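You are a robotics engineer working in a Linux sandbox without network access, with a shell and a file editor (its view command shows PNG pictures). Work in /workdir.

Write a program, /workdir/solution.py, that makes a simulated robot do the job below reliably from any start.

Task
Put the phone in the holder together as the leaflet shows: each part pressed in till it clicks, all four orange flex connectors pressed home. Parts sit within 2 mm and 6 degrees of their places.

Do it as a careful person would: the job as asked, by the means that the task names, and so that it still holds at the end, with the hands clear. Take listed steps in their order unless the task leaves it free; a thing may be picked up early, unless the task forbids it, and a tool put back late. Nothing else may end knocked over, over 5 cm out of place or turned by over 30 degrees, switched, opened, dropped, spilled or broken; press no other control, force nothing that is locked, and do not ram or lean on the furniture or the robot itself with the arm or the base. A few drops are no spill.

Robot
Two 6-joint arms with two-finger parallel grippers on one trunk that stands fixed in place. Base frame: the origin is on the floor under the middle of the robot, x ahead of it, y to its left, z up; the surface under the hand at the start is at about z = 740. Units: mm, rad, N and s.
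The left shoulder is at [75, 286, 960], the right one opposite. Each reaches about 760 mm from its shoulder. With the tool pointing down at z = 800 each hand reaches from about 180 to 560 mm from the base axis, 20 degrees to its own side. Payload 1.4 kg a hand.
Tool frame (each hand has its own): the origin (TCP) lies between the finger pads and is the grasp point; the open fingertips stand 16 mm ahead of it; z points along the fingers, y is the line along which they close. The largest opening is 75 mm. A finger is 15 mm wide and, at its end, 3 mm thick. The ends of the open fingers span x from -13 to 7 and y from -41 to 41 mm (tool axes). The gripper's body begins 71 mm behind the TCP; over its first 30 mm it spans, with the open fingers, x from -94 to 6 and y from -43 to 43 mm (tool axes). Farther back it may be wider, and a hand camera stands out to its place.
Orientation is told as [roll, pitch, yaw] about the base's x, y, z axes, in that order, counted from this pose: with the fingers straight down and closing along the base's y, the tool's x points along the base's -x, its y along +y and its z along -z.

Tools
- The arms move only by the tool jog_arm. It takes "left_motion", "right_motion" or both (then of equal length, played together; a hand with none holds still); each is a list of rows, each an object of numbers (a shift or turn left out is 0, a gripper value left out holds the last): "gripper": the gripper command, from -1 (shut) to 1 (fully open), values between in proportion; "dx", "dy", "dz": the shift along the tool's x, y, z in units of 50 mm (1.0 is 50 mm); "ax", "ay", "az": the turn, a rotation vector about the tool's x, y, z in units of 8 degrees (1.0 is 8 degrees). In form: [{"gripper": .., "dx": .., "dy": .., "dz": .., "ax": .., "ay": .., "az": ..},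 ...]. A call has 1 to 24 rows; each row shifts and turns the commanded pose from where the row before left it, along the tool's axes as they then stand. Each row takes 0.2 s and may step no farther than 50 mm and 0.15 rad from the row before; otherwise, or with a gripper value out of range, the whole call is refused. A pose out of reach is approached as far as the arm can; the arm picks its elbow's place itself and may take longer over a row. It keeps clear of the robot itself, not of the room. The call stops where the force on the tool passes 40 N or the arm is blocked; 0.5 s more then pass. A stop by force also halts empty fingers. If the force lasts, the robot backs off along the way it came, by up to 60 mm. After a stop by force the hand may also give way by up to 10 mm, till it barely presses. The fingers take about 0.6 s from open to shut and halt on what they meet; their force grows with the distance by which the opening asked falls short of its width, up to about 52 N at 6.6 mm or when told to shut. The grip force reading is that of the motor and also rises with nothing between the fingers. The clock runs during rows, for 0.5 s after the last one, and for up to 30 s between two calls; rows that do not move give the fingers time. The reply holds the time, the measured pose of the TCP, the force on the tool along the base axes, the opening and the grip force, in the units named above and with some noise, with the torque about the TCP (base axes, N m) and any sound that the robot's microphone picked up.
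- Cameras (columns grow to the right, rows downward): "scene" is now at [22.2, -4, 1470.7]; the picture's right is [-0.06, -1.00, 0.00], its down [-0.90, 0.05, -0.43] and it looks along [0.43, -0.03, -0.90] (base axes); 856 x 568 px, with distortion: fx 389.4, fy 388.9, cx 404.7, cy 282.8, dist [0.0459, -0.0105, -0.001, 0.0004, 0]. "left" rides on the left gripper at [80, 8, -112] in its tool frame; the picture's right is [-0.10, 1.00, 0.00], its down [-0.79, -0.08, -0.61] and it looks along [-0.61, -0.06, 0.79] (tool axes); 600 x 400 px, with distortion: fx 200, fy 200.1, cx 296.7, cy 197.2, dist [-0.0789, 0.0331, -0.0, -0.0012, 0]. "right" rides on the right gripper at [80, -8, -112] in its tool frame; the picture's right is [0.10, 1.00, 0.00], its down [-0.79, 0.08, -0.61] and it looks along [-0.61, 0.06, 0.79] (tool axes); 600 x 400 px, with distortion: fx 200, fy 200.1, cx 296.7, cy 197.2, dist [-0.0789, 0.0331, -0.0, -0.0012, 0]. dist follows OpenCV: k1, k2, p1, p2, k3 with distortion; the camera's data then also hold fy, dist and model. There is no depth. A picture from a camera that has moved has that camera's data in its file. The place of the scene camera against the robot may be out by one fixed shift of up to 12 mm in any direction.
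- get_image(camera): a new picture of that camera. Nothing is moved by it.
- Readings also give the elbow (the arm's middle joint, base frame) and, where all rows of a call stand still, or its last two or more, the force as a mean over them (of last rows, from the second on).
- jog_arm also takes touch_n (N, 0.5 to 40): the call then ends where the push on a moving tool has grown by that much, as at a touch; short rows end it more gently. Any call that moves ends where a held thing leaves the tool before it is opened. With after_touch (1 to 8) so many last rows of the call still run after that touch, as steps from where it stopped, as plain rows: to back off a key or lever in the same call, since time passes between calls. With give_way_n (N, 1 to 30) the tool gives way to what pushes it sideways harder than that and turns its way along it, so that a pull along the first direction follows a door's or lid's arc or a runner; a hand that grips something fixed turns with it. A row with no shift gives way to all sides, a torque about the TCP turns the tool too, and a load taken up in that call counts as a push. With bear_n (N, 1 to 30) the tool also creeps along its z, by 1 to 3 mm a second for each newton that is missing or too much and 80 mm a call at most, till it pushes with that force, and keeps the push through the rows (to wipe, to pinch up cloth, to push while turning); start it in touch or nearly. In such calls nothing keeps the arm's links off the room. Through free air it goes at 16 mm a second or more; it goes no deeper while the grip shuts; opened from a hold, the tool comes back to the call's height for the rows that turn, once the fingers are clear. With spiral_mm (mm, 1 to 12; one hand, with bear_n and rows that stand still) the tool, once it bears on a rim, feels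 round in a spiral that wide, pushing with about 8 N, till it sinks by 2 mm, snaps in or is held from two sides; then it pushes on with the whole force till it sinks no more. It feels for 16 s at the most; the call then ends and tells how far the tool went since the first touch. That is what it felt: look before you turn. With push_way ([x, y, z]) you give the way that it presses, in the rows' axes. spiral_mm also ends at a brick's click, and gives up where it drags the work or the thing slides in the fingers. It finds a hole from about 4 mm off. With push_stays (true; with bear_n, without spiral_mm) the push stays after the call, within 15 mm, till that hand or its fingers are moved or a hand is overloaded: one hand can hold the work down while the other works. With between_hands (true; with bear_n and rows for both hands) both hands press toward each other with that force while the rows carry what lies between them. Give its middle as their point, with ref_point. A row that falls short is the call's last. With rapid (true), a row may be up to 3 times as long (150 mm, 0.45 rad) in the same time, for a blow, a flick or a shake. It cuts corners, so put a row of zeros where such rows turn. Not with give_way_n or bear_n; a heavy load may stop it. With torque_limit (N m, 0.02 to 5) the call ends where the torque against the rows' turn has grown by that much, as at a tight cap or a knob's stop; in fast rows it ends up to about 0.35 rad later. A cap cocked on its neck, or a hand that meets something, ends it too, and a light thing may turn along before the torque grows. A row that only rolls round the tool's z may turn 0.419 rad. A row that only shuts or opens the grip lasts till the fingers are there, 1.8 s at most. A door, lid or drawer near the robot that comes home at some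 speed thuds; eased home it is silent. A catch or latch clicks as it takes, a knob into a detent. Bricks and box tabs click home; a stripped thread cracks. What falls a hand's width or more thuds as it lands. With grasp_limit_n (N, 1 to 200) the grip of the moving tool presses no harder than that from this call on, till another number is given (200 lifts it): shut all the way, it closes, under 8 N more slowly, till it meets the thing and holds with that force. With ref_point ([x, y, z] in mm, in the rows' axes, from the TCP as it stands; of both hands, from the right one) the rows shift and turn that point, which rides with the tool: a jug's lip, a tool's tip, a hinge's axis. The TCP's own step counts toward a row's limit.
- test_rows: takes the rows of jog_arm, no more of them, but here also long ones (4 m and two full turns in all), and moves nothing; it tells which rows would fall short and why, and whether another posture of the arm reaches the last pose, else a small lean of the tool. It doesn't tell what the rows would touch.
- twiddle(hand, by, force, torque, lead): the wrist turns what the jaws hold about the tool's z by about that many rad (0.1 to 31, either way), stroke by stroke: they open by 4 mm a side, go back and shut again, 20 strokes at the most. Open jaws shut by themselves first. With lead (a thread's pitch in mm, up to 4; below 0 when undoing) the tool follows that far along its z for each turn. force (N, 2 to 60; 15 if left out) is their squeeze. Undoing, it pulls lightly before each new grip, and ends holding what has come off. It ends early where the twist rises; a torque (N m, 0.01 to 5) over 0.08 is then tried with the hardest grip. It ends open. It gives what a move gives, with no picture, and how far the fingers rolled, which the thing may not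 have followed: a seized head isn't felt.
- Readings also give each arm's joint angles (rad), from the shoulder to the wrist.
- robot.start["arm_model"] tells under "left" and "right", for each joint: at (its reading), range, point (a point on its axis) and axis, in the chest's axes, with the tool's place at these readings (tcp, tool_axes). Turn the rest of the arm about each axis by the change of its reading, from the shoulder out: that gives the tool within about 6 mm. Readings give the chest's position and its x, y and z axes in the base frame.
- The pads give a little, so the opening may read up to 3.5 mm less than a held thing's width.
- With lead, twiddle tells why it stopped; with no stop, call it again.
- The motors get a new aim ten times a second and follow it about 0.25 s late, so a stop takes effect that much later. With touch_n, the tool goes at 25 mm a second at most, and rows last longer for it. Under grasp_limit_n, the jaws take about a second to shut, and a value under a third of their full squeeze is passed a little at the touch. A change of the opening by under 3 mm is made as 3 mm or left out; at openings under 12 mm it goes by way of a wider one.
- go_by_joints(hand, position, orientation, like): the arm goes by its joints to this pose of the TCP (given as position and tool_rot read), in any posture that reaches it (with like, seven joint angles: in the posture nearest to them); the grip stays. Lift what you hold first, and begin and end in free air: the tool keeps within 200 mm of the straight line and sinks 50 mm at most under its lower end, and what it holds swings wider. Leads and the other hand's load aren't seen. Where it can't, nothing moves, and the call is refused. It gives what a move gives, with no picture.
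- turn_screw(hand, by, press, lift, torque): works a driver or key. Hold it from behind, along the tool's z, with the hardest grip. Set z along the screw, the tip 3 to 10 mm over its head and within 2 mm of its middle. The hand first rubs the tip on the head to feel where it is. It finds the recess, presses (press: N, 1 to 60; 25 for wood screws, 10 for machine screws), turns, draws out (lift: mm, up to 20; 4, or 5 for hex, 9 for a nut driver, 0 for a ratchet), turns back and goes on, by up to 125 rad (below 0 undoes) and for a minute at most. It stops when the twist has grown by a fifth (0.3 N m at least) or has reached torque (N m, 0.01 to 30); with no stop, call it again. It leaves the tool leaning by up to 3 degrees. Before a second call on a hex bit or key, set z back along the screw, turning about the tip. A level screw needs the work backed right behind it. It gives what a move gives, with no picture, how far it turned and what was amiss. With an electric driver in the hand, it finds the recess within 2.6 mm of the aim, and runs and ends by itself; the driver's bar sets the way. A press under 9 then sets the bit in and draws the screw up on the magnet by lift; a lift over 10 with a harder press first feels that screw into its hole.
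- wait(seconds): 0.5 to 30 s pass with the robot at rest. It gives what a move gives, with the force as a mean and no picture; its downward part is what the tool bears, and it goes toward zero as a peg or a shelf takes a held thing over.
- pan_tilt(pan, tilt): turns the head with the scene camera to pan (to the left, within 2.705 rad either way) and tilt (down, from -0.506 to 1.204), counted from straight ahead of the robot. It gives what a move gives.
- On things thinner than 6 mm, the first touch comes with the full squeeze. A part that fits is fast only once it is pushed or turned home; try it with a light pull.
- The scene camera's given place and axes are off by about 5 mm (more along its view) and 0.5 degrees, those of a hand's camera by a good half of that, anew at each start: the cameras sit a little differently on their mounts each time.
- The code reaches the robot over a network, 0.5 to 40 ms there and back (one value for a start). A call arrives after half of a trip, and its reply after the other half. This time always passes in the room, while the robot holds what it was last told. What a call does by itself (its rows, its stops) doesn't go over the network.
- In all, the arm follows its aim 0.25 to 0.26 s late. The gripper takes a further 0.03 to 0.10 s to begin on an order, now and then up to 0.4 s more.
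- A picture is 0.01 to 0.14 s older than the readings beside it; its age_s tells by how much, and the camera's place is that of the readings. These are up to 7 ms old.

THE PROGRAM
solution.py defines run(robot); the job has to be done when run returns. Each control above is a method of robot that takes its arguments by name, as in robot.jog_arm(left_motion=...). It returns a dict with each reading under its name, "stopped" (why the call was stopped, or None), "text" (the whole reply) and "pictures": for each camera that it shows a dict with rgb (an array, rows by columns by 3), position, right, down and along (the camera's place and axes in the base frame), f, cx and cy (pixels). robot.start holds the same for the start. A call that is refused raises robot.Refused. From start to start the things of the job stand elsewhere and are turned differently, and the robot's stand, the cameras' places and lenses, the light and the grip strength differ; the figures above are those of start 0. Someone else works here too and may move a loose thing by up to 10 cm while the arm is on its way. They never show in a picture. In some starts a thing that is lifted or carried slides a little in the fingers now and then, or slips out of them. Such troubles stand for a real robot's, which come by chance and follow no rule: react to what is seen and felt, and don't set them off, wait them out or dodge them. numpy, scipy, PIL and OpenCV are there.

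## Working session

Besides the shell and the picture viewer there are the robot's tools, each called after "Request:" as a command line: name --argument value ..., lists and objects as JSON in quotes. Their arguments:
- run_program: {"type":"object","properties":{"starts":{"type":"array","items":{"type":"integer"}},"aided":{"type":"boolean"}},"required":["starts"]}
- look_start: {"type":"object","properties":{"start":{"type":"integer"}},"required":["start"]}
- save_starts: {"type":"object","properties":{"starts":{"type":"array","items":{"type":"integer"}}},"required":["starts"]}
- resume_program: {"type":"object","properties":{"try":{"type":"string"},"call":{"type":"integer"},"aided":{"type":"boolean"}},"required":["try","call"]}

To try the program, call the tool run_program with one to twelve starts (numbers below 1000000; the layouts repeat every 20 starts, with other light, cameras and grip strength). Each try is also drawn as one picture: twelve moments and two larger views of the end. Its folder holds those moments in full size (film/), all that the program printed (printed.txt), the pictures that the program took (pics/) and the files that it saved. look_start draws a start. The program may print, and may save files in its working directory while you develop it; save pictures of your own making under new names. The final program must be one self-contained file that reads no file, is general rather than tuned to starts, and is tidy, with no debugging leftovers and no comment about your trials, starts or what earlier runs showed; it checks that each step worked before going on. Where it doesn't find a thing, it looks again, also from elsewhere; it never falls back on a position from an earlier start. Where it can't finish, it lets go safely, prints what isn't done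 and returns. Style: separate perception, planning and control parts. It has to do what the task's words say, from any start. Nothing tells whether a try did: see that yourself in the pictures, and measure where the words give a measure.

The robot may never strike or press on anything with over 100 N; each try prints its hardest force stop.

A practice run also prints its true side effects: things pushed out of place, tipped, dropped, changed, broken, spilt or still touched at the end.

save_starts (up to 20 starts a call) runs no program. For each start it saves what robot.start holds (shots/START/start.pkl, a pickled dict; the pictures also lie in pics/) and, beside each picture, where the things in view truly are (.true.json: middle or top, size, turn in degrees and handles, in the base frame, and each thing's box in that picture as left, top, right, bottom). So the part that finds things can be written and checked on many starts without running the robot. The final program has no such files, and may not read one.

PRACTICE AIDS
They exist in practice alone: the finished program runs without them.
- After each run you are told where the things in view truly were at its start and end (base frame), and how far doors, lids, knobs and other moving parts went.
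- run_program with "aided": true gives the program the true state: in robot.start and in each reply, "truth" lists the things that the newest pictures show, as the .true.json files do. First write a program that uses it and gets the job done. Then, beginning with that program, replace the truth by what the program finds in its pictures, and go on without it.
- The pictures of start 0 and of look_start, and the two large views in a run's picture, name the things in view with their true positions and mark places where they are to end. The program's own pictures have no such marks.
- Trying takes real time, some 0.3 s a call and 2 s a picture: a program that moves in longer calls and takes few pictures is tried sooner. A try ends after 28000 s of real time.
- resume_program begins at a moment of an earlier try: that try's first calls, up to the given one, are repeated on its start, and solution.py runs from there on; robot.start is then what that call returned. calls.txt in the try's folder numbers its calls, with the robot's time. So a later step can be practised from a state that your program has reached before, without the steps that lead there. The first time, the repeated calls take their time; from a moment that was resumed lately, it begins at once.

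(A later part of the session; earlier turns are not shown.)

Request:
run_program --starts '[358,361,350,356,351,344,378,381,359,353,346,349]' --aided true

```text
start 358: the program ran to its end; ended at 1165 s after 668 calls; force stops 0; side effects: none; picture: runs/035_start358/film.png
truly, at the start (base frame, mm): light sensor middle [361.0, 225.0, 752.0], turned -85.0 degrees; logic board middle [521.0, 120.0, 751.0], turned -94.0 degrees; copper shield middle [419.0, 129.0, 744.0], turned -75.0 degrees; tin shield middle [370.0, 196.0, 744.0], turned -107.0 degrees; main camera middle [392.0, 229.0, 745.0], turned -83.0 degrees; port board middle [372.0, -211.0, 752.0], turned -84.0 degrees; brass shield middle [386.0, -286.0, 744.0], turned -78.0 degrees; vibration motor middle [364.0, -337.0, 752.0], turned -90.0 degrees; loudspeaker middle [457.0, -225.0, 745.0], turned -97.0 degrees; pouch battery middle [518.0, -233.0, 752.0], turned -87.0 degrees; camera cover middle [532.0, 224.0, 750.0], turned -89.0 degrees; speaker cover middle [523.0, -337.0, 750.0], turned -96.0 degrees; phone frame middle [476.0, -50.0, 757.0], turned -90.0 degrees; round cell middle [358.0, -580.0, 752.0], turned -90.0 degrees; round cell middle [407.0, -580.0, 752.0], turned 90.0 degrees; round cell middle [457.0, -580.0, 752.0], turned -90.0 degrees
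truly, at the end (base frame, mm): logic board middle [476.0, 1.0, 760.0], turned -89.0 degrees; main camera middle [455.0, 11.0, 761.0], turned -89.0 degrees; wide-angle camera middle [454.0, -8.0, 761.0], turned -89.0 degrees; pouch battery middle [477.0, -59.0, 762.0], turned -89.0 degrees; camera cover middle [476.0, 6.0, 763.0], turned -90.0 degrees; speaker cover middle [479.0, -115.0, 763.0], turned -89.0 degrees; round cell middle [358.0, -580.0, 752.0], turned -90.0 degrees; round cell middle [407.0, -580.0, 752.0], turned 90.0 degrees; round cell middle [457.0, -580.0, 752.0], turned -90.0 degrees; round cell middle [358.0, -680.0, 752.0], turned 90.0 degrees; phone frame middle [477.0, -50.0, 759.0], turned -89.0 degrees; round cell middle [407.0, -680.0, 752.0], turned -90.0 degrees; contact plate middle [538.0, -575.0, 752.0], turned -90.0 degrees
truly, parts that move: fingerprint connector turns from 0 (shut) to 125 (open) degrees: 120 at the start, 120 to 120 on the way, 120 at the end; display connector turns from 0 (shut) to 125 (open) degrees: 120 at the start, 120 to 120 on the way, 120 at the end; pouch battery connector turns from 0 (shut) to 125 (open) degrees: 95 at the start, 95 to 95 on the way, 95 at the end; port connector turns from 0 (shut) to 125 (open) degrees: 120 at the start, 0 to 120 on the way, -0 at the end
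1015 c556 p80 press camera c False [0.2 -0.3 24.6] [1.9 57.8 24.8] [-1.2 2.8 -7.3] l 0.02 n 8
1018 c559 p81 put camera c [0.8 0.7 -0.4] [4.2 1.4 7.5] 0.58 T[-4 0.3 13.5] y28 t9/0 1
1050 c590 p84 put camera c [0 0 7.5] [5.3 -2.6 0] 0.36 T[8 2.3 2.5] y1 t2/0 2
1050 c590 p84 drag camera cover 31
1097 c617 p88 press camera c False [2 -1.7 23] [8.5 56.7 28.1] [-1.7 4.5 -8.4] l 0.15 n 8
1100 c620 p89 put camera c [0.6 1 -0.1] [2.8 1.5 0.2] 0.79 T[2 1.3 2.5] y1 t2/0 1
1125 c643 p91 put camera c [0 0 0.2] [2.7 0.8 0] 0.77 T[1 1.3 2.5] y1 t2/0 1
1125 c643 p91 drag camera cover 23
1165 c667 p95 FRAME [477.0, -50.0, 759.0] 4
1165 c668 p95 FINAL unseen [] light [-1 -0.8 1.6] y4 t4 selfi [-1 0.2 2.5] y1 t4 earpi [-1.1 0.2 3.6] y2 t4 logic [0 -0.4 1.9] y1 t4 tin s [-0.8 0.6 3.9] y-1 t4
done 16 4 clock 1165 calls 668 pics 96 real 2041 cpu 157

start 361: the program ran to its end; ended at 1176 s after 616 calls; force stops 0; side effects: none; picture: runs/035_start361/film.png
truly, at the start (base frame, mm): logic board middle [571.0, 270.0, 751.0], turned -94.0 degrees; copper shield middle [449.0, 283.0, 744.0], turned -90.0 degrees; tin shield middle [488.0, 344.0, 744.0], turned -77.0 degrees; main camera middle [510.0, 294.0, 745.0], turned -62.0 degrees; port board middle [414.0, -88.0, 745.0], turned -80.0 degrees; brass shield middle [489.0, -65.0, 744.0], turned -125.0 degrees; vibration motor middle [414.0, -187.0, 752.0], turned -90.0 degrees; loudspeaker middle [487.0, -104.0, 745.0], turned -77.0 degrees; earphone jack middle [415.0, -141.0, 745.0], turned -104.0 degrees; pouch battery middle [568.0, -83.0, 752.0], turned -87.0 degrees; camera cover middle [572.0, 379.0, 750.0], turned -89.0 degrees; speaker cover middle [568.0, -187.0, 750.0], turned -94.0 degrees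; round cell middle [408.0, -430.0, 752.0], turned -90.0 degrees; round cell middle [408.0, -530.0, 752.0], turned 90.0 degrees; round cell middle [457.0, -430.0, 752.0], turned 90.0 degrees; round cell middle [457.0, -530.0, 752.0], turned -90.0 degrees
truly, at the end (base frame, mm): logic board middle [526.0, 152.0, 758.0], turned -91.0 degrees; main camera middle [505.0, 162.0, 760.0], turned -91.0 degrees; wide-angle camera middle [504.0, 143.0, 760.0], turned -90.0 degrees; pouch battery middle [526.0, 91.0, 759.0], turned -90.0 degrees; camera cover middle [526.0, 156.0, 761.0], turned -89.0 degrees; speaker cover middle [526.0, 35.0, 761.0], turned -90.0 degrees; round cell middle [408.0, -430.0, 752.0], turned -90.0 degrees; round cell middle [457.0, -430.0, 752.0], turned 90.0 degrees; round cell middle [408.0, -530.0, 752.0], turned 90.0 degrees; round cell middle [507.0, -430.0, 752.0], turned -90.0 degrees; round cell middle [457.0, -530.0, 752.0], turned -90.0 degrees; round cell middle [507.0, -530.0, 752.0], turned 90.0 degrees; phone frame middle [526.0, 100.0, 757.0], turned -90.0 degrees; contact plate middle [588.0, -425.0, 752.0], turned -90.0 degrees; contact plate middle [588.0, -480.0, 752.0], turned -90.0 degrees
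truly, parts that move: display connector turns from 0 (shut) to 125 (open) degrees: 120 at the start, -0 to 120 on the way, -0 at the end; fingerprint connector turns from 0 (shut) to 125 (open) degrees: 120 at the start, -0 to 120 on the way, -0 at the end; pouch battery connector turns from 0 (shut) to 125 (open) degrees: 95 at the start, 95 to 95 on the way, 95 at the end; port connector turns from 0 (shut) to 125 (open) degrees: 120 at the start, 120 to 120 on the way, 120 at the end
649 c323 p54 GONE vibration motor T[0.1 0 0.6] y0 t0/0
657 c326 p55 GONE vibration motor T[-15 -0.6 7.5] y0 t0/0
671 c330 p57 GONE vibration motor T[-8.7 -5.8 5.2] y0 t0/42
798 c401 p66 press earphone True [3.1 -1.6 26.1] [26.2 -74.6 27.5] [-7.1 4.9 -13.7] l 0.48 n 11
1176 c616 p92 FINAL unseen [] vibra [-0.4 0.3 0.6] y-7 t0
done 16 4 clock 1176 calls 616 pics 93 real 2054 cpu 194

start 350: the program ran to its end; ended at 1007 s after 558 calls; force stops 0; side effects: none; picture: runs/035_start350/film.png
truly, at the start (base frame, mm): light sensor middle [361.0, 275.0, 752.0], turned -85.0 degrees; logic board middle [522.0, 168.0, 751.0], turned -96.0 degrees; copper shield middle [457.0, 177.0, 744.0], turned -59.0 degrees; tin shield middle [393.0, 268.0, 744.0], turned -85.0 degrees; main camera middle [363.0, 185.0, 745.0], turned -58.0 degrees; wide-angle camera middle [464.0, 225.0, 752.0], turned -95.0 degrees; port board middle [369.0, -161.0, 752.0], turned -85.0 degrees; brass shield middle [416.0, -291.0, 744.0], turned -116.0 degrees; vibration motor middle [364.0, -287.0, 752.0], turned -90.0 degrees; loudspeaker middle [451.0, -172.0, 745.0], turned -95.0 degrees; earphone jack middle [413.0, -228.0, 745.0], turned -85.0 degrees; pouch battery middle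 [514.0, -184.0, 752.0], turned -85.0 degrees; camera cover middle [528.0, 280.0, 750.0], turned -87.0 degrees; speaker cover middle [518.0, -287.0, 750.0], turned -94.0 degrees; phone frame middle [476.0, 0.0, 757.0], turned -90.0 degrees; phone leaflet middle [716.0, -105.0, 873.0], turned -78.0 degrees
truly, at the end (base frame, mm): logic board middle [476.0, 52.0, 758.0], turned -91.0 degrees; main camera middle [456.0, 62.0, 760.0], turned -91.0 degrees; wide-angle camera middle [454.0, 43.0, 760.0], turned -90.0 degrees; pouch battery middle [476.0, -9.0, 759.0], turned -90.0 degrees; camera cover middle [476.0, 56.0, 761.0], turned -89.0 degrees; speaker cover middle [476.0, -65.0, 761.0], turned -90.0 degrees; round cell middle [358.0, -530.0, 752.0], turned -90.0 degrees; round cell middle [407.0, -530.0, 752.0], turned 90.0 degrees; round cell middle [457.0, -530.0, 752.0], turned -90.0 degrees; round cell middle [358.0, -630.0, 752.0], turned 90.0 degrees; round cell middle [407.0, -630.0, 752.0], turned -90.0 degrees; contact plate middle [538.0, -525.0, 752.0], turned -90.0 degrees; round cell middle [457.0, -630.0, 752.0], turned 90.0 degrees; contact plate middle [538.0, -580.0, 752.0], turned -90.0 degrees
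truly, parts that move: fingerprint connector turns from 0 (shut) to 125 (open) degrees: -0 at the start, -0 to -0 on the way, -0 at the end
1007 c558 p80 FINAL unseen [] brass [0.2 0.7 0.9] y3 t0 vibra [-0.4 0.3 0.6] y3 t0
done 16 4 clock 1007 calls 558 pics 81 real 1704 cpu 137

start 356: the program ran to its end; ended at 988 s after 558 calls; force stops 0; side effects: none; picture: runs/035_start356/film.png
truly, at the start (base frame, mm): earpiece middle [388.0, 190.0, 745.0], turned -81.0 degrees; light sensor middle [361.0, 275.0, 752.0], turned -85.0 degrees; logic board middle [523.0, 173.0, 751.0], turned -107.0 degrees; copper shield middle [462.0, 155.0, 744.0], turned -78.0 degrees; tin shield middle [422.0, 192.0, 744.0], turned -91.0 degrees; main camera middle [457.0, 288.0, 745.0], turned -83.0 degrees; wide-angle camera middle [464.0, 225.0, 752.0], turned -95.0 degrees; port board middle [366.0, -163.0, 752.0], turned -79.0 degrees; brass shield middle [369.0, -246.0, 744.0], turned -129.0 degrees; vibration motor middle [364.0, -287.0, 752.0], turned -90.0 degrees; loudspeaker middle [440.0, -176.0, 745.0], turned -80.0 degrees; pouch battery middle [518.0, -183.0, 752.0], turned -87.0 degrees; camera cover middle [534.0, 270.0, 750.0], turned -83.0 degrees; speaker cover middle [518.0, -287.0, 750.0], turned -94.0 degrees; phone frame middle [476.0, 0.0, 757.0], turned -90.0 degrees; display connector middle [481.0, 28.0, 765.0], turned to 120.0 degrees (shut 0.0, open 125.0)
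truly, at the end (base frame, mm): logic board middle [476.0, 52.0, 758.0], turned -90.0 degrees; main camera middle [455.0, 62.0, 760.0], turned -89.0 degrees; wide-angle camera middle [454.0, 43.0, 760.0], turned -91.0 degrees; pouch battery middle [476.0, -9.0, 759.0], turned -90.0 degrees; camera cover middle [476.0, 56.0, 761.0], turned -90.0 degrees; speaker cover middle [476.0, -65.0, 761.0], turned -90.0 degrees; round cell middle [358.0, -530.0, 752.0], turned -90.0 degrees; round cell middle [407.0, -530.0, 752.0], turned 90.0 degrees; round cell middle [457.0, -530.0, 752.0], turned -90.0 degrees; round cell middle [358.0, -630.0, 752.0], turned 90.0 degrees; round cell middle [407.0, -630.0, 752.0], turned -90.0 degrees; contact plate middle [538.0, -525.0, 752.0], turned -90.0 degrees; round cell middle [457.0, -630.0, 752.0], turned 90.0 degrees; contact plate middle [538.0, -580.0, 752.0], turned -90.0 degrees
truly, parts that move: display connector turns from 0 (shut) to 125 (open) degrees: 120 at the start, 120 to 120 on the way, 120 at the end; fingerprint connector turns from 0 (shut) to 125 (open) degrees: -0 at the start, -0 to -0 on the way, -0 at the end
229 c123 p26 put logic bo [-0.3 -0.4 0] [-0.4 -1.9 -0.3] 0.80 T[0 -2.4 1.9] y0 t1/0 1
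244 c135 p27 put logic bo [0 0 -0.3] [-0.4 -1.8 0.3] 0.71 T[0 -1.4 1.9] y0 t1/0 1
244 c135 p27 drag logic board 12
244 c135 p27 TROUBLE no way was found to grip the logic board and bring it to its seat
268 c147 p30 search logic board ['logic'] [-0.8 49.4 19] T[0.8 0.5 -0.2] y0 t1/3
292 c163 p32 drag logic board 16
988 c558 p86 FINAL unseen []
done 16 4 clock 988 calls 558 pics 87 real 1698 cpu 129

start 351: the program ran to its end; ended at 1259 s after 669 calls; force stops 0; side effects: none; picture: runs/035_start351/film.png
truly, at the start (base frame, mm): earpiece middle [417.0, 381.0, 748.0], turned -122.0 degrees; logic board middle [521.0, 270.0, 751.0], turned -94.0 degrees; copper shield middle [416.0, 260.0, 751.0], turned -61.0 degrees; tin shield middle [438.0, 298.0, 744.0], turned -82.0 degrees; main camera middle [460.0, 389.0, 745.0], turned -58.0 degrees; wide-angle camera middle [464.0, 325.0, 752.0], turned -95.0 degrees; port board middle [365.0, -56.0, 752.0], turned -83.0 degrees; brass shield middle [430.0, -174.0, 744.0], turned -73.0 degrees; vibration motor middle [364.0, -187.0, 752.0], turned -90.0 degrees; loudspeaker middle [433.0, -78.0, 745.0], turned -104.0 degrees; earphone jack middle [428.0, -124.0, 745.0], turned -80.0 degrees; pouch battery middle [515.0, -88.0, 752.0], turned -88.0 degrees; camera cover middle [528.0, 380.0, 750.0], turned -87.0 degrees; speaker cover middle [518.0, -187.0, 750.0], turned -94.0 degrees; phone frame middle [476.0, 100.0, 757.0], turned -90.0 degrees; round cell middle [358.0, -430.0, 752.0], turned -90.0 degrees
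truly, at the end (base frame, mm): logic board middle [476.0, 152.0, 758.0], turned -90.0 degrees; main camera middle [455.0, 162.0, 760.0], turned -89.0 degrees; wide-angle camera middle [454.0, 143.0, 760.0], turned -90.0 degrees; pouch battery middle [476.0, 92.0, 759.0], turned -90.0 degrees; camera cover middle [476.0, 157.0, 761.0], turned -88.0 degrees; speaker cover middle [476.0, 35.0, 761.0], turned -90.0 degrees; round cell middle [358.0, -430.0, 752.0], turned -90.0 degrees; round cell middle [408.0, -430.0, 752.0], turned 90.0 degrees; round cell middle [358.0, -530.0, 752.0], turned 90.0 degrees; round cell middle [458.0, -430.0, 752.0], turned -90.0 degrees; round cell middle [408.0, -530.0, 752.0], turned -90.0 degrees; round cell middle [458.0, -530.0, 752.0], turned 90.0 degrees; contact plate middle [538.0, -425.0, 752.0], turned -90.0 degrees; phone frame middle [476.0, 100.0, 757.0], turned -90.0 degrees; contact plate middle [538.0, -480.0, 752.0], turned -90.0 degrees; contact plate middle [538.0, -535.0, 752.0], turned -90.0 degrees
truly, parts that move: display connector turns from 0 (shut) to 125 (open) degrees: 120 at the start, -0 to 120 on the way, -0 at the end; fingerprint connector turns from 0 (shut) to 125 (open) degrees: 120 at the start, -0 to 120 on the way, -0 at the end; port connector turns from 0 (shut) to 125 (open) degrees: 120 at the start, -0 to 120 on the way, -0 at the end; pouch battery connector turns from 0 (shut) to 125 (open) degrees: 95 at the start, 95 to 95 on the way, 95 at the end
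206 c103 p23 GONE earpiece T[-0.1 0.1 3.4] y-6 t38/0
206 c103 p23 TROUBLE the earpiece is no longer where it was
225 c113 p26 search earpiece ['earpi'] [-58.9 280.9 3] T[-0.1 0.1 3.4] y-6 t38/0
258 c120 p28 TRUSTED earpiece T[1.4 -0.1 0.4] y-6 t38/43
1000 c519 p80 >> stopped in row 11 (right hand): the held thing left the tool; the commanded pose is now the measured one
1000 c519 p80 TROUBLE the right arm stopped: stopped in row 11 (right hand): the held thing left the tool; the commanded pose is now the measured one
1020 c529 p83 search pouch battery ['pouch'] [17.8 -104.7 13.7] T[0.2 -0.6 -0.1] y-0 t17/16
1226 c642 p98 put camera c [0.4 0 0] [1.7 -1.2 0.3] 0.70 T[2 -1.7 0.5] y1 t0/0 1
1243 c657 p99 drag camera cover 15
1259 c669 p99 FINAL unseen [] selfi [0 0.2 0.5] y-3 t0 brass [0.2 0.4 0.9] y-5 t0 vibra [0.6 0.3 0.6] y4 t0
done 16 4 clock 1259 calls 669 pics 100 real 2120 cpu 189

start 344: the program ran to its end; ended at 1149 s after 634 calls; force stops 0; side effects: none; picture: runs/035_start344/film.png
truly, at the start (base frame, mm): earpiece middle [446.0, 214.0, 745.0], turned -120.0 degrees; light sensor middle [361.0, 225.0, 752.0], turned -85.0 degrees; logic board middle [515.0, 121.0, 751.0], turned -98.0 degrees; copper shield middle [403.0, 110.0, 749.0], turned -82.0 degrees; tin shield middle [438.0, 141.0, 744.0], turned -84.0 degrees; main camera middle [502.0, 171.0, 745.0], turned -65.0 degrees; wide-angle camera middle [464.0, 175.0, 752.0], turned -95.0 degrees; port board middle [364.0, -223.0, 752.0], turned -80.0 degrees; brass shield middle [368.0, -306.0, 744.0], turned -129.0 degrees; vibration motor middle [364.0, -337.0, 752.0], turned -90.0 degrees; loudspeaker middle [407.0, -234.0, 745.0], turned -80.0 degrees; earphone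 jack middle [420.0, -321.0, 745.0], turned -67.0 degrees; pouch battery middle [518.0, -233.0, 752.0], turned -87.0 degrees; camera cover middle [528.0, 230.0, 750.0], turned -87.0 degrees; speaker cover middle [518.0, -337.0, 750.0], turned -94.0 degrees; phone frame middle [476.0, -50.0, 757.0], turned -90.0 degrees
truly, at the end (base frame, mm): logic board middle [476.0, 1.0, 758.0], turned -89.0 degrees; main camera middle [455.0, 11.0, 760.0], turned -90.0 degrees; wide-angle camera middle [454.0, -8.0, 760.0], turned -89.0 degrees; pouch battery middle [476.0, -59.0, 759.0], turned -90.0 degrees; camera cover middle [476.0, 6.0, 761.0], turned -90.0 degrees; speaker cover middle [476.0, -115.0, 761.0], turned -90.0 degrees; round cell middle [358.0, -580.0, 752.0], turned -90.0 degrees; round cell middle [407.0, -580.0, 752.0], turned 90.0 degrees; round cell middle [457.0, -580.0, 752.0], turned -90.0 degrees; round cell middle [358.0, -680.0, 752.0], turned 90.0 degrees; phone frame middle [476.0, -50.0, 757.0], turned -90.0 degrees; round cell middle [407.0, -680.0, 752.0], turned -90.0 degrees; contact plate middle [538.0, -575.0, 752.0], turned -90.0 degrees
truly, parts that move: pouch battery connector turns from 0 (shut) to 125 (open) degrees: 95 at the start, 95 to 95 on the way, 95 at the end; port connector turns from 0 (shut) to 125 (open) degrees: 120 at the start, -0 to 120 on the way, -0 at the end; fingerprint connector turns from 0 (shut) to 125 (open) degrees: -0 at the start, -0 to -0 on the way, -0 at the end
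348 c185 p31 >> stopped in row 4 (left hand): the held thing left the tool; the commanded pose is now the measured one
348 c185 p31 TROUBLE the left arm stopped: stopped in row 4 (left hand): the held thing left the tool; the commanded pose is now the measured one
364 c194 p34 search copper shield ['coppe'] [-72.5 160.2 9.4] T[0 -0.2 -1.3] y0 t30/30
1149 c634 p88 FINAL unseen [] earpi [-0.1 -0.8 0.6] y3 t0
done 16 4 clock 1149 calls 634 pics 89 real 2031 cpu 162

start 378: the program ran to its end; ended at 1158 s after 616 calls; force stops 0; side effects: none; picture: runs/035_start378/film.png
truly, at the start (base frame, mm): logic board middle [521.0, 120.0, 751.0], turned -94.0 degrees; copper shield middle [419.0, 129.0, 744.0], turned -75.0 degrees; tin shield middle [370.0, 196.0, 744.0], turned -107.0 degrees; main camera middle [392.0, 229.0, 745.0], turned -83.0 degrees; port board middle [372.0, -211.0, 752.0], turned -84.0 degrees; brass shield middle [386.0, -286.0, 744.0], turned -78.0 degrees; loudspeaker middle [457.0, -225.0, 745.0], turned -97.0 degrees; pouch battery middle [518.0, -233.0, 752.0], turned -87.0 degrees; camera cover middle [532.0, 224.0, 750.0], turned -89.0 degrees; speaker cover middle [523.0, -337.0, 750.0], turned -96.0 degrees; phone frame middle [476.0, -50.0, 757.0], turned -90.0 degrees
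truly, at the end (base frame, mm): logic board middle [476.0, 2.0, 758.0], turned -89.0 degrees; main camera middle [455.0, 11.0, 760.0], turned -90.0 degrees; wide-angle camera middle [454.0, -7.0, 760.0], turned -90.0 degrees; pouch battery middle [476.0, -59.0, 759.0], turned -90.0 degrees; camera cover middle [476.0, 6.0, 761.0], turned -91.0 degrees; speaker cover middle [476.0, -115.0, 761.0], turned -90.0 degrees; round cell middle [358.0, -580.0, 752.0], turned -90.0 degrees; round cell middle [407.0, -580.0, 752.0], turned 90.0 degrees; round cell middle [457.0, -580.0, 752.0], turned -90.0 degrees; round cell middle [358.0, -680.0, 752.0], turned 90.0 degrees; phone frame middle [476.0, -50.0, 757.0], turned -90.0 degrees; round cell middle [407.0, -680.0, 752.0], turned -90.0 degrees; contact plate middle [538.0, -575.0, 752.0], turned -90.0 degrees
truly, parts that move: fingerprint connector turns from 0 (shut) to 125 (open) degrees: 120 at the start, -0 to 120 on the way, -0 at the end; display connector turns from 0 (shut) to 125 (open) degrees: 120 at the start, -0 to 120.1 on the way, -0 at the end; port connector turns from 0 (shut) to 125 (open) degrees: 120 at the start, -0 to 120.1 on the way, -0 at the end; pouch battery connector turns from 0 (shut) to 125 (open) degrees: 95 at the start, -0 to 95 on the way, -0 at the end
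358 c196 p32 put copper s [-0.6 -0.4 0] [0.8 -0.3 -5.1] 0.87 T[0.6 -0.6 1.9] y-5 t0/0 1
379 c205 p33 TROUBLE the fingers missed the copper shield
395 c215 p36 search copper shield ['coppe'] [0.7 57.4 19.3] T[0.3 -0.4 0.7] y1 t0/0
411 c221 p37 TROUBLE the fingers missed the copper shield
485 c243 p44 search copper shield ['coppe'] [0.7 57.7 19.3] T[0.3 -0.7 0.7] y0 t0/0
708 c348 p59 press port boa True [-0.4 -0.1 25.5] [-0.4 -64.5 21.5] [-1.8 -1.8 -6.8] r 0.04 n 8
1158 c616 p90 FINAL unseen [] coppe [-0.4 0.4 0.9] y-4 t0 brass [0.1 0.7 0.9] y-4 t0
done 16 4 clock 1158 calls 616 pics 91 real 2096 cpu 205

start 381: the program ran to its end; ended at 1150 s after 610 calls; force stops 0; side effects: none; picture: runs/035_start381/film.png
truly, at the start (base frame, mm): earpiece middle [408.0, 322.0, 745.0], turned -94.0 degrees; light sensor middle [411.0, 375.0, 752.0], turned -85.0 degrees; logic board middle [571.0, 270.0, 751.0], turned -94.0 degrees; copper shield middle [449.0, 283.0, 744.0], turned -90.0 degrees; tin shield middle [488.0, 344.0, 744.0], turned -77.0 degrees; main camera middle [510.0, 294.0, 745.0], turned -62.0 degrees; wide-angle camera middle [514.0, 325.0, 752.0], turned -95.0 degrees; port board middle [414.0, -88.0, 745.0], turned -80.0 degrees; brass shield middle [489.0, -65.0, 744.0], turned -125.0 degrees; vibration motor middle [414.0, -187.0, 752.0], turned -90.0 degrees; loudspeaker middle [487.0, -104.0, 745.0], turned -77.0 degrees; earphone jack middle [415.0, -141.0, 745.0], turned -104.0 degrees; pouch battery middle [568.0, -83.0, 752.0], turned -87.0 degrees; camera cover middle [572.0, 379.0, 750.0], turned -89.0 degrees; speaker cover middle [568.0, -187.0, 750.0], turned -94.0 degrees; round cell middle [408.0, -430.0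, 752.0], turned -90.0 degrees
truly, at the end (base frame, mm): logic board middle [526.0, 152.0, 758.0], turned -90.0 degrees; main camera middle [505.0, 162.0, 760.0], turned -89.0 degrees; wide-angle camera middle [504.0, 143.0, 760.0], turned -89.0 degrees; pouch battery middle [526.0, 91.0, 759.0], turned -90.0 degrees; camera cover middle [526.0, 156.0, 761.0], turned -89.0 degrees; speaker cover middle [526.0, 35.0, 761.0], turned -90.0 degrees; round cell middle [408.0, -430.0, 752.0], turned -90.0 degrees; round cell middle [457.0, -430.0, 752.0], turned 90.0 degrees; round cell middle [408.0, -530.0, 752.0], turned 90.0 degrees; round cell middle [507.0, -430.0, 752.0], turned -90.0 degrees; round cell middle [457.0, -530.0, 752.0], turned -90.0 degrees; round cell middle [507.0, -530.0, 752.0], turned 90.0 degrees; phone frame middle [526.0, 100.0, 757.0], turned -90.0 degrees; contact plate middle [588.0, -425.0, 752.0], turned -90.0 degrees; contact plate middle [588.0, -480.0, 752.0], turned -90.0 degrees
truly, parts that move: pouch battery connector turns from 0 (shut) to 125 (open) degrees: 95 at the start, 95 to 95 on the way, 95 at the end; port connector turns from 0 (shut) to 125 (open) degrees: 120 at the start, 120 to 120 on the way, 120 at the end; fingerprint connector turns from 0 (shut) to 125 (open) degrees: -0 at the start, -0 to -0 on the way, -0 at the end
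1150 c610 p84 FINAL unseen [] light [0 0.2 0.6] y-4 t0
done 16 4 clock 1150 calls 610 pics 85 real 1941 cpu 169

start 359: the program ran to its end; ended at 849 s after 477 calls; force stops 0; side effects: none; picture: runs/035_start359/film.png
truly, at the start (base frame, mm): logic board middle [521.0, 170.0, 751.0], turned -94.0 degrees; copper shield middle [398.0, 170.0, 748.0], turned -88.0 degrees; tin shield middle [402.0, 241.0, 744.0], turned -110.0 degrees; main camera middle [449.0, 290.0, 745.0], turned -57.0 degrees; port board middle [365.0, -193.0, 745.0], turned -83.0 degrees; brass shield middle [436.0, -153.0, 744.0], turned -89.0 degrees; vibration motor middle [364.0, -287.0, 752.0], turned -90.0 degrees; loudspeaker middle [466.0, -205.0, 745.0], turned -103.0 degrees; pouch battery middle [522.0, -187.0, 752.0], turned -89.0 degrees; camera cover middle [528.0, 280.0, 750.0], turned -87.0 degrees; speaker cover middle [514.0, -282.0, 750.0], turned -96.0 degrees; phone frame middle [476.0, 0.0, 757.0], turned -90.0 degrees; phone leaflet middle [737.0, 12.0, 873.0], turned -83.0 degrees
truly, at the end (base frame, mm): logic board middle [476.0, 52.0, 758.0], turned -90.0 degrees; main camera middle [455.0, 62.0, 760.0], turned -90.0 degrees; wide-angle camera middle [454.0, 43.0, 760.0], turned -90.0 degrees; pouch battery middle [476.0, -9.0, 759.0], turned -90.0 degrees; camera cover middle [476.0, 56.0, 761.0], turned -90.0 degrees; speaker cover middle [476.0, -65.0, 761.0], turned -90.0 degrees; round cell middle [358.0, -530.0, 752.0], turned -90.0 degrees; round cell middle [407.0, -530.0, 752.0], turned 90.0 degrees; round cell middle [457.0, -530.0, 752.0], turned -90.0 degrees; round cell middle [358.0, -630.0, 752.0], turned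 90.0 degrees; round cell middle [407.0, -630.0, 752.0], turned -90.0 degrees; contact plate middle [538.0, -525.0, 752.0], turned -90.0 degrees; round cell middle [457.0, -630.0, 752.0], turned 90.0 degrees; contact plate middle [538.0, -580.0, 752.0], turned -90.0 degrees; phone frame middle [476.0, 0.0, 757.0], turned -90.0 degrees
truly, parts that move: fingerprint connector turns from 0 (shut) to 125 (open) degrees: 120 at the start, -0 to 120 on the way, -0 at the end; display connector turns from 0 (shut) to 125 (open) degrees: 120 at the start, -0 to 120 on the way, -0 at the end; pouch battery connector turns from 0 (shut) to 125 (open) degrees: 95 at the start, -0 to 95 on the way, -0 at the end
849 c477 p78 FINAL unseen []
done 16 4 clock 849 calls 477 pics 79 real 1445 cpu 128

start 353: the program ran to its end; ended at 1054 s after 574 calls; force stops 0; side effects: none; picture: runs/035_start353/film.png
truly, at the start (base frame, mm): earpiece middle [416.0, 305.0, 745.0], turned -81.0 degrees; light sensor middle [361.0, 325.0, 752.0], turned -85.0 degrees; logic board middle [521.0, 220.0, 751.0], turned -94.0 degrees; copper shield middle [434.0, 237.0, 744.0], turned -92.0 degrees; tin shield middle [359.0, 294.0, 744.0], turned -104.0 degrees; main camera middle [464.0, 310.0, 745.0], turned -88.0 degrees; port board middle [381.0, -111.0, 749.0], turned -89.0 degrees; brass shield middle [423.0, -158.0, 744.0], turned -75.0 degrees; vibration motor middle [364.0, -237.0, 752.0], turned -90.0 degrees; loudspeaker middle [437.0, -113.0, 745.0], turned -103.0 degrees; pouch battery middle [518.0, -133.0, 752.0], turned -87.0 degrees; camera cover middle [528.0, 330.0, 750.0], turned -87.0 degrees; speaker cover middle [518.0, -237.0,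 750.0], turned -94.0 degrees; phone frame middle [476.0, 50.0, 757.0], turned -90.0 degrees; display connector middle [481.0, 78.0, 765.0], turned to 120.0 degrees (shut 0.0, open 125.0); round cell middle [358.0, -480.0, 752.0], turned -90.0 degrees
truly, at the end (base frame, mm): logic board middle [476.0, 102.0, 758.0], turned -90.0 degrees; main camera middle [456.0, 112.0, 760.0], turned -90.0 degrees; wide-angle camera middle [454.0, 93.0, 760.0], turned -88.0 degrees; pouch battery middle [476.0, 41.0, 759.0], turned -89.0 degrees; camera cover middle [476.0, 106.0, 761.0], turned -90.0 degrees; speaker cover middle [476.0, -15.0, 761.0], turned -90.0 degrees; round cell middle [358.0, -480.0, 752.0], turned -90.0 degrees; round cell middle [407.0, -480.0, 752.0], turned 90.0 degrees; round cell middle [457.0, -480.0, 752.0], turned -90.0 degrees; round cell middle [358.0, -580.0, 752.0], turned 90.0 degrees; round cell middle [407.0, -580.0, 752.0], turned -90.0 degrees; round cell middle [457.0, -580.0, 752.0], turned 90.0 degrees; contact plate middle [538.0, -475.0, 752.0], turned -90.0 degrees; contact plate middle [538.0, -530.0, 752.0], turned -90.0 degrees; phone frame middle [476.0, 50.0, 757.0], turned -90.0 degrees; contact plate middle [538.0, -585.0, 752.0], turned -90.0 degrees
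truly, parts that move: display connector turns from 0 (shut) to 125 (open) degrees: 120 at the start, -0 to 120 on the way, -0 at the end; fingerprint connector turns from 0 (shut) to 125 (open) degrees: 120 at the start, -0 to 120 on the way, -0 at the end; pouch battery connector turns from 0 (shut) to 125 (open) degrees: 95 at the start, -0 to 95 on the way, -0 at the end; port connector turns from 0 (shut) to 125 (open) degrees: 120 at the start, 120 to 120 on the way, 120 at the end
873 c468 p74 put pouch ba [0.3 0.7 0] [2.2 1.8 -0.9] 0.90 T[3 1.5 1.6] y-1 t0/0 1
1054 c574 p86 FINAL unseen []
done 16 4 clock 1054 calls 574 pics 87 real 1885 cpu 167

start 346: the program ran to its end; ended at 915 s after 509 calls; force stops 0; side effects: none; picture: runs/035_start346/film.png
truly, at the start (base frame, mm): earpiece middle [264.0, 396.0, 745.0], turned -96.0 degrees; light sensor middle [261.0, 425.0, 752.0], turned -85.0 degrees; logic board middle [421.0, 320.0, 751.0], turned -94.0 degrees; copper shield middle [312.0, 304.0, 751.0], turned -83.0 degrees; tin shield middle [331.0, 423.0, 744.0], turned -83.0 degrees; main camera middle [355.0, 318.0, 745.0], turned -89.0 degrees; wide-angle camera middle [364.0, 375.0, 752.0], turned -95.0 degrees; port board middle [264.0, -13.0, 752.0], turned -85.0 degrees; brass shield middle [306.0, -59.0, 744.0], turned -95.0 degrees; vibration motor middle [264.0, -137.0, 752.0], turned -90.0 degrees; loudspeaker middle [360.0, -50.0, 745.0], turned -104.0 degrees; earphone jack middle [346.0, -134.0, 745.0], turned -82.0 degrees; pouch battery middle [418.0, -33.0, 752.0], turned -87.0 degrees; camera cover middle [434.0, 425.0, 750.0], turned -90.0 degrees; speaker cover middle [418.0, -137.0, 750.0],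 turned -94.0 degrees; display connector middle [381.0, 178.0, 765.0], turned to 120.0 degrees (shut 0.0, open 125.0)
truly, at the end (base frame, mm): logic board middle [376.0, 202.0, 758.0], turned -90.0 degrees; main camera middle [356.0, 212.0, 760.0], turned -90.0 degrees; wide-angle camera middle [354.0, 193.0, 760.0], turned -90.0 degrees; pouch battery middle [376.0, 141.0, 759.0], turned -90.0 degrees; camera cover middle [376.0, 206.0, 761.0], turned -90.0 degrees; speaker cover middle [376.0, 85.0, 761.0], turned -90.0 degrees; round cell middle [258.0, -380.0, 752.0], turned -90.0 degrees; round cell middle [307.0, -380.0, 752.0], turned 90.0 degrees; round cell middle [357.0, -380.0, 752.0], turned -90.0 degrees; round cell middle [258.0, -480.0, 752.0], turned 90.0 degrees; round cell middle [307.0, -480.0, 752.0], turned -90.0 degrees; round cell middle [357.0, -480.0, 752.0], turned 90.0 degrees; contact plate middle [438.0, -375.0, 752.0], turned -90.0 degrees; contact plate middle [438.0, -430.0, 752.0], turned -90.0 degrees; phone frame middle [376.0, 150.0, 757.0], turned -90.0 degrees; contact plate middle [438.0, -485.0, 752.0], turned -90.0 degrees
truly, parts that move: display connector turns from 0 (shut) to 125 (open) degrees: 120 at the start, -0 to 120 on the way, -0 at the end; fingerprint connector turns from 0 (shut) to 125 (open) degrees: 120 at the start, -0 to 120 on the way, -0 at the end; pouch battery connector turns from 0 (shut) to 125 (open) degrees: 95 at the start, 95 to 95 on the way, 95 at the end; port connector turns from 0 (shut) to 125 (open) degrees: 120 at the start, 120 to 120 on the way, 120 at the end
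915 c509 p76 FINAL unseen []
done 16 4 clock 915 calls 509 pics 77 real 1623 cpu 130

start 349: the program ran to its end; ended at 952 s after 538 calls; force stops 0; side effects: none; picture: runs/035_start349/film.png
truly, at the start (base frame, mm): earpiece middle [262.0, 188.0, 745.0], turned -115.0 degrees; light sensor middle [261.0, 225.0, 752.0], turned -85.0 degrees; logic board middle [425.0, 122.0, 751.0], turned -93.0 degrees; copper shield middle [364.0, 104.0, 744.0], turned -78.0 degrees; tin shield middle [313.0, 198.0, 744.0], turned -118.0 degrees; main camera middle [342.0, 143.0, 745.0], turned -66.0 degrees; wide-angle camera middle [364.0, 175.0, 752.0], turned -95.0 degrees; port board middle [275.0, -213.0, 751.0], turned -81.0 degrees; brass shield middle [334.0, -331.0, 744.0], turned -117.0 degrees; vibration motor middle [264.0, -337.0, 752.0], turned -90.0 degrees; loudspeaker middle [346.0, -249.0, 745.0], turned -82.0 degrees; earphone jack middle [258.0, -309.0, 745.0], turned -95.0 degrees; pouch battery middle [418.0, -233.0, 752.0], turned -87.0 degrees; camera cover middle [431.0, 229.0, 750.0], turned -90.0 degrees; speaker cover middle [418.0, -337.0, 750.0], turned -94.0 degrees; display connector middle [380.0, -22.0, 765.0], turned to 120.0 degrees (shut 0.0, open 125.0)
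truly, at the end (base frame, mm): logic board middle [376.0, 1.0, 758.0], turned -90.0 degrees; main camera middle [355.0, 11.0, 760.0], turned -91.0 degrees; wide-angle camera middle [354.0, -7.0, 760.0], turned -90.0 degrees; pouch battery middle [376.0, -59.0, 759.0], turned -90.0 degrees; camera cover middle [376.0, 6.0, 761.0], turned -90.0 degrees; speaker cover middle [376.0, -115.0, 761.0], turned -90.0 degrees; round cell middle [258.0, -580.0, 752.0], turned -90.0 degrees; round cell middle [307.0, -580.0, 752.0], turned 90.0 degrees; round cell middle [357.0, -580.0, 752.0], turned -90.0 degrees; contact plate middle [438.0, -575.0, 752.0], turned -90.0 degrees; phone frame middle [376.0, -50.0, 757.0], turned -90.0 degrees; round cell middle [258.0, -680.0, 752.0], turned 90.0 degrees; round cell middle [307.0, -680.0, 752.0], turned -90.0 degrees; contact plate middle [438.0, -630.0, 752.0], turned -90.0 degrees; round cell middle [357.0, -680.0, 752.0], turned 90.0 degrees
truly, parts that move: display connector turns from 0 (shut) to 125 (open) degrees: 120 at the start, -0 to 120 on the way, -0 at the end; fingerprint connector turns from 0 (shut) to 125 (open) degrees: 120 at the start, -0 to 120 on the way, -0 at the end; pouch battery connector turns from 0 (shut) to 125 (open) degrees: 95 at the start, -0 to 95 on the way, -0 at the end; port connector turns from 0 (shut) to 125 (open) degrees: 120 at the start, 120 to 120 on the way, 120 at the end
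135 c68 p16 GONE selfie camera T[-79.9 -39.5 3] y1 t0/0
952 c538 p75 FINAL unseen [] light [0 0.2 0.6] y-3 t0
done 16 4 clock 952 calls 538 pics 76 real 1715 cpu 134
```

```bash
cd /workdir && awk '$1>=940' runs/035_start358/notes.txt | cut -c1-170; ls runs/035_start358 runs/035_start358/film; ls runs/035_start358/pics | tail -40
```

```text
950 c520 p76 press speaker  True [-6 -1.5 16.6] [3.3 -64.8 26.7] [0.2 -3.5 -7] r 0.00 n 6
962 c525 p77 hover camera c [56.2 273.8 9.9] [0.1 -0.1 0 0.1] 0.93 T[-0.2 0.2 -0.4] y1 t0/0
968 c528 p77 grip l [0.7 0 -0] 51.0 52.0 lean -0.2 yaw 0.7 n 3
975 c531 p78 held [0.1 0.3 0.1 0 0 -0.1] T[-0.4 -0.4 0.9] y-1 t0/0
993 c541 p79 put camera c [-0.2 -0.1 0] [0.8 0.7 -0.4] 0.71 T[-3 -0.7 10.5] y1 t6/0 1
1015 c556 p80 press camera c False [0.2 -0.3 24.6] [1.9 57.8 24.8] [-1.2 2.8 -7.3] l 0.02 n 8
1018 c559 p81 put camera c [0.8 0.7 -0.4] [4.2 1.4 7.5] 0.58 T[-4 0.3 13.5] y28 t9/0 1
1050 c590 p84 put camera c [0 0 7.5] [5.3 -2.6 0] 0.36 T[8 2.3 2.5] y1 t2/0 2
1050 c590 p84 drag camera cover 31
1054 c592 p85 hover camera c [7.1 58.3 21.8] [1.7 4.2 -0.4 0.4] 0.76 T[0.9 0.7 1.7] y1 t2/0
1058 c594 p86 hover camera c [8 58.4 21.3] [0.9 0.1 -0.5 -0] 0.74 T[0 0.6 2.2] y1 t2/0
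1070 c599 p86 grip l [0.4 0 1.5] 51.0 52.0 lean -0.3 yaw 0.5 n 5
1073 c601 p87 held [0.6 1.3 -0.2 0.1 0.6 -0.9] T[3 1.2 2.2] y1 t2/0
1078 c605 p88 put camera c [-0.2 -0.1 0] [0.6 1 -0.1] 0.74 T[2 1.3 2.5] y1 t2/0 1
1097 c617 p88 press camera c False [2 -1.7 23] [8.5 56.7 28.1] [-1.7 4.5 -8.4] l 0.15 n 8
1100 c620 p89 put camera c [0.6 1 -0.1] [2.8 1.5 0.2] 0.79 T[2 1.3 2.5] y1 t2/0 1
1125 c643 p91 put camera c [0 0 0.2] [2.7 0.8 0] 0.77 T[1 1.3 2.5] y1 t2/0 1
1125 c643 p91 drag camera cover 23
1130 c645 p92 hover camera c [2.6 58.3 22.2] [-0.1 0.8 0 0.8] 0.78 T[-1.6 -0.3 1.3] y0 t2/0
1134 c648 p92 grip l [-0.5 0 1.3] 51.0 52.0 lean -0.2 yaw 0.9 n 3
1136 c650 p93 held [0.4 1 0.4 0 0.1 -0.2] T[-3.4 0.3 1] y0 t3/0
1146 c656 p94 put camera c [0 -0.2 0] [-0.9 -0.5 -0.1] 0.77 T[0 -0.7 3.5] y0 t4/0 1
1159 c664 p95 press camera c True [1.4 -1.2 19.6] [5 52.8 28.2] [-3.8 3.4 -8.8] l 0.29 n 4
1165 c667 p95 FRAME [477.0, -50.0, 759.0] 4
1165 c668 p95 FINAL unseen [] light [-1 -0.8 1.6] y4 t4 selfi [-1 0.2 2.5] y1 t4 earpi [-1.1 0.2 3.6] y2 t4 logic [0 -0.4 1.9] y1 t4 tin s [-0.8 0.6 3.9] y-1 t4 coppe [-0
runs/035_start358:
calls.txt
film
film.png
log.pkl
notes.txt
pics
printed.txt
solution.py

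runs/035_start358/film:
00_0s.png
01_36s.png
02_103s.png
03_149s.png
04_210s.png
05_296s.png
06_410s.png
07_580s.png
08_796s.png
09_911s.png
10_1064s.png
11_1165s.png
575_left.json
575_left.png
581_left.json
581_left.png
591_left.json
591_left.png
594_left.json
594_left.png
610_left.json
610_left.png
613_left.json
613_left.png
639_left.json
639_left.png
641_left.json
641_left.png
643_left.json
643_left.png
645_left.json
645_left.png
653_left.json
653_left.png
657_left.json
657_left.png
672_left.json
672_left.png
675_left.json
675_left.png
696_left.json
696_left.png
698_left.json
698_left.png
703_left.json
703_left.png
709_left.json
709_left.png
712_left.json
712_left.png
721_scene.json
721_scene.png
```

View /workdir/runs/035_start358/film.png

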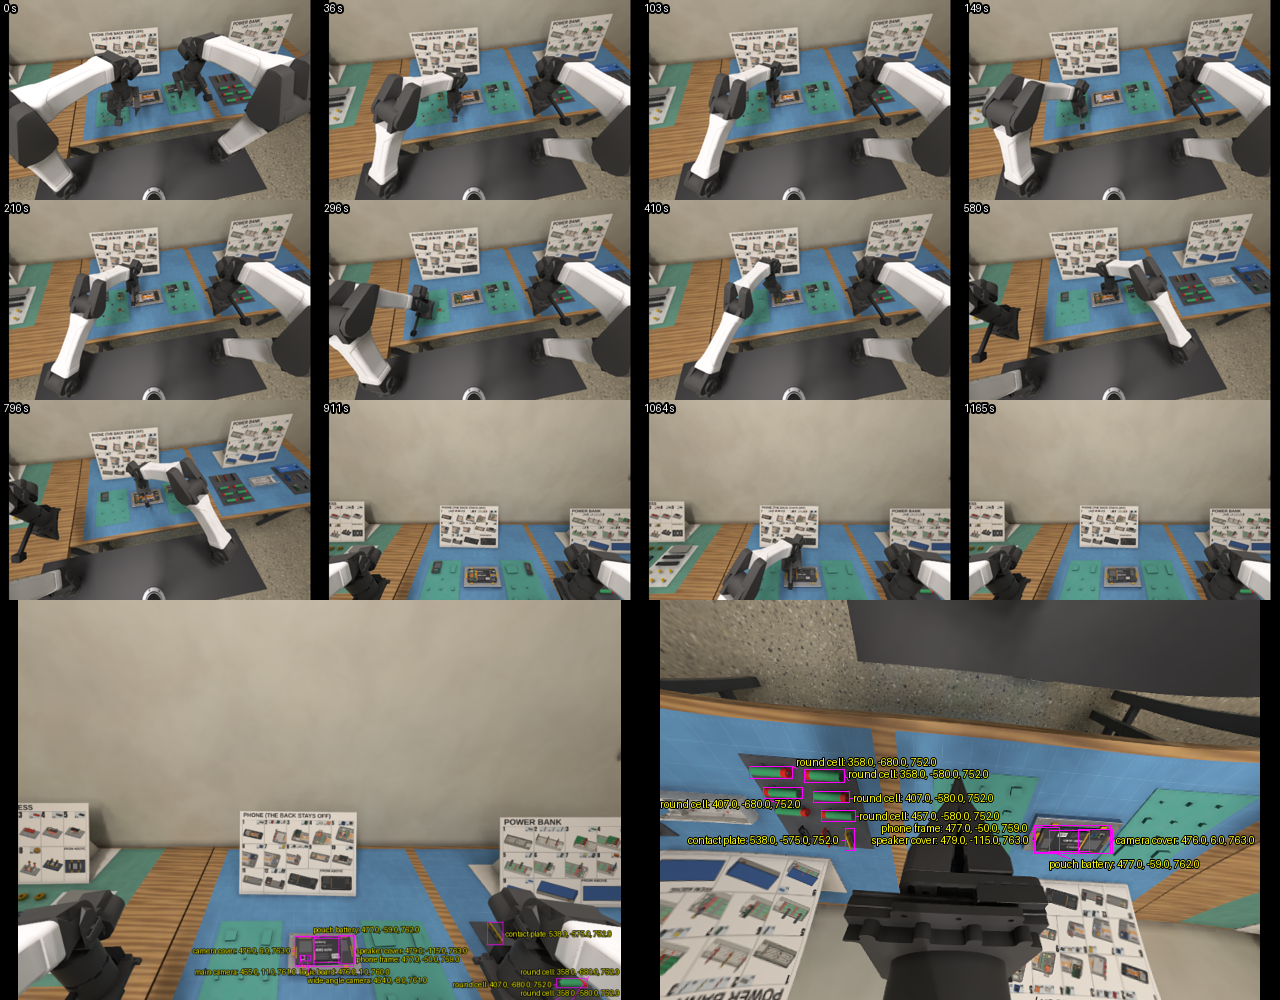

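```bash
cd /workdir && cat dev/lib.py; cat dev/tc2.py; awk '$1>=860 && $1<=1000' runs/035_start358/notes.txt | cut -c1-170
```

```text
import sys,pickle,time,glob,json,os
sys.path.insert(0,'/workdir/dev')
SRC=['a_head','a_model','a_place','b_render','c_align','d_arm']
for _f in SRC+sorted(os.path.basename(p)[:-3] for p in glob.glob('/workdir/src/[e-z]_*.py')):
    exec(compile(open(f'/workdir/src/{_f}.py').read(),f'/workdir/src/{_f}.py','exec'))
np.set_printoptions(linewidth=200,suppress=True)
def show(ims,path='/tmp/a.png',s=2,cols=1):
    H=max(p.shape[0] for p in ims); W=max(p.shape[1] for p in ims)
    ims=[np.pad(p,((0,H+1-p.shape[0]),(0,W+1-p.shape[1]),(0,0))) for p in ims]
    ims+=[ims[0]*0]*(-len(ims)%cols)
    im=np.vstack([np.hstack(ims[i:i+cols]) for i in range(0,len(ims),cols)])
    cv2.imwrite(path,cv2.resize(np.uint8(np.clip(im,0,255))[...,::-1],None,fx=s,fy=s,interpolation=cv2.INTER_CUBIC))
def rnd(x,n=1):
    if isinstance(x,(list,tuple,np.ndarray)): return [rnd(a,n) for a in x]
    return x if isinstance(x,str) else (round(float(x),n) if round(float(x),n)%1 else int(round(float(x))))
def loadrun(r): return pickle.load(open(glob.glob(f'/workdir/runs/{r}*/log.pkl')[0],'rb'))
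def view_of(P):
    v=View(*straighten(P['pic'],USABLE_ROWS,P['blur']),P['camera'],finger_faces(P['opening'],P['mount'])); v.opening=P['opening']; return v
def world_of(P):
    W=World()
    for n,a in P.get('flaps',{}).items(): W.connectors[n].angle=a
    for n,p in P['parts'].items(): W.parts[n].pose=p
    return W
def ortho(views,P,half,px,power=8):
    xs=np.arange(half[0],-half[0],-px); ys=np.arange(half[1],-half[1],-px); X,Y=np.meshgrid(xs,ys,indexing='ij')
    pts=apply(P,np.dstack([X,Y,0*X])); acc=0;Wt=1e-30
    for v in views:
        d=v.camera[:3,3]-P[:3,3]; dist=np.linalg.norm(d)
        if (inverse(v.camera)@P)[2,3]<20: continue
        uv=np.float32(v.pixels(pts)); ok=cv2.remap(v.clear_of_fingers(1),uv[...,0],uv[...,1],cv2.INTER_LINEAR)>0.99
        w=ok*(100/dist*(d[2]/dist)**1.5)**power; acc=acc+w[...,None]*cv2.remap(v.image,uv[...,0],uv[...,1],cv2.INTER_CUBIC); Wt=Wt+w
    return acc/Wt[...,None]
def tick(im,half,px,step=5,gamma=1):
    im=np.uint8(255*(np.clip(im,0,255)/255)**gamma).copy(); h,w=im.shape[:2]
    for k in range(-int(half[0]),int(half[0])+1):
        v=int(round((half[0]-k)/px)); cv2.line(im,(0,v),(10 if k%step==0 else 4,v),(255,0,0) if k==0 else (255,255,0) if k%10==0 else (0,0,0))
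    for k in range(-int(half[1]),int(half[1])+1):
        u=int(round((half[1]-k)/px)); cv2.line(im,(u,0),(u,10 if k%step==0 else 4),(255,0,0) if k==0 else (255,255,0) if k%10==0 else (0,0,0))
    return im
def tpose(t,O):
    return flat_pose(t['centre'][0]-O[0],t['centre'][1]-O[1],t['foot_top_z'][0]-740+('cover' in t['name']),math.radians(t['yaw']+90))
def origin_of(LOG,r=None):
    if LOG[-1][0]=='origin': return LOG[-1][2]['origin']
    return [(376,0),(526,100),(376,0),(376,100),(476,-50),(426,100),(376,150),(426,50),(376,100),(376,-50),(476,0),(476,100),(376,100),(476,50),(426,100),(476,50),(476,0),(426,50),(476,-50),(476,0)][int(r.split('start')[1])%20]
from lib import *
# tc2.py RUN "calls": readings relative to the first
LOG,PICS=loadrun(sys.argv[1]); O=np.r_[origin_of([('',)],sys.argv[1]),740]; p0=None
for i in eval('np.r_['+sys.argv[2]+']'):
    n,kw,o=LOG[i-1]
    if n=='jog_arm':
        s='left' if 'left_motion' in kw else 'right'; g=[r['gripper'] for r in kw[s+'_motion'] if 'gripper' in r]
        T=pose(o[s+'_position'],Rotation.from_euler('xyz',o[s+'_tool_rot']).as_matrix()@TOOL_DOWN); p=tip_of(T); p0=p if p0 is None else p0
        t=[t for t in o.get('truth') or [] if len(sys.argv)>3 and t['name'].startswith(sys.argv[3])]
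        print(i,len(kw[s+'_motion']),rnd((np.array(g)+1)*37.5) or '',rnd(p-p0),rnd(o[s+'_force'],0),o[s+'_gripper_width'],f"T{rnd(np.array(t[0]['centre'])-O,0)} t{t[0]['tilt']}" if t else '',o.get('heard') or '')
    else: print(i,n)
print(s,o[s+'_joint angles'] if n=='jog_arm' else '')
866 c468 p71 put pouch ba [-0.5 0.5 0] [0.3 -1 -0.1] 0.87 T[0 -0.5 1.6] y0 t0/0 1
876 c474 p71 press pouch ba True [2.2 2.2 21.6] [-0.8 -7.9 25.2] [-0.2 -0.9 -7] r 0.01 n 4
902 c491 p72 press battery  False [-0.6 0.6 26.5] [28.2 36.3 26] [-5.7 -6.8 -14.4] r 0.27 n 7
906 c494 p73 flap battery  0.0 T?
915 c499 p74 hover speaker  [47.1 -287.2 9.9] [0.5 0 0 -0] 0.95 T[-0.1 0.2 -0.4] y1 t0/0
923 c503 p74 grip r [-0.5 0 0.4] 33.5 34.0 lean -0.2 yaw -6.8 n 4
930 c506 p75 held [0 -0.4 0.2 0.1 -0.3 -0] T[-2 0 1.9] y0 t4/0
938 c511 p76 put speaker  [-0.1 -0.6 0] [0.8 0.1 0.1] 0.89 T[0 0 0.5] y0 t0/0 1
950 c520 p76 press speaker  True [-6 -1.5 16.6] [3.3 -64.8 26.7] [0.2 -3.5 -7] r 0.00 n 6
962 c525 p77 hover camera c [56.2 273.8 9.9] [0.1 -0.1 0 0.1] 0.93 T[-0.2 0.2 -0.4] y1 t0/0
968 c528 p77 grip l [0.7 0 -0] 51.0 52.0 lean -0.2 yaw 0.7 n 3
975 c531 p78 held [0.1 0.3 0.1 0 0 -0.1] T[-0.4 -0.4 0.9] y-1 t0/0
993 c541 p79 put camera c [-0.2 -0.1 0] [0.8 0.7 -0.4] 0.71 T[-3 -0.7 10.5] y1 t6/0 1
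```

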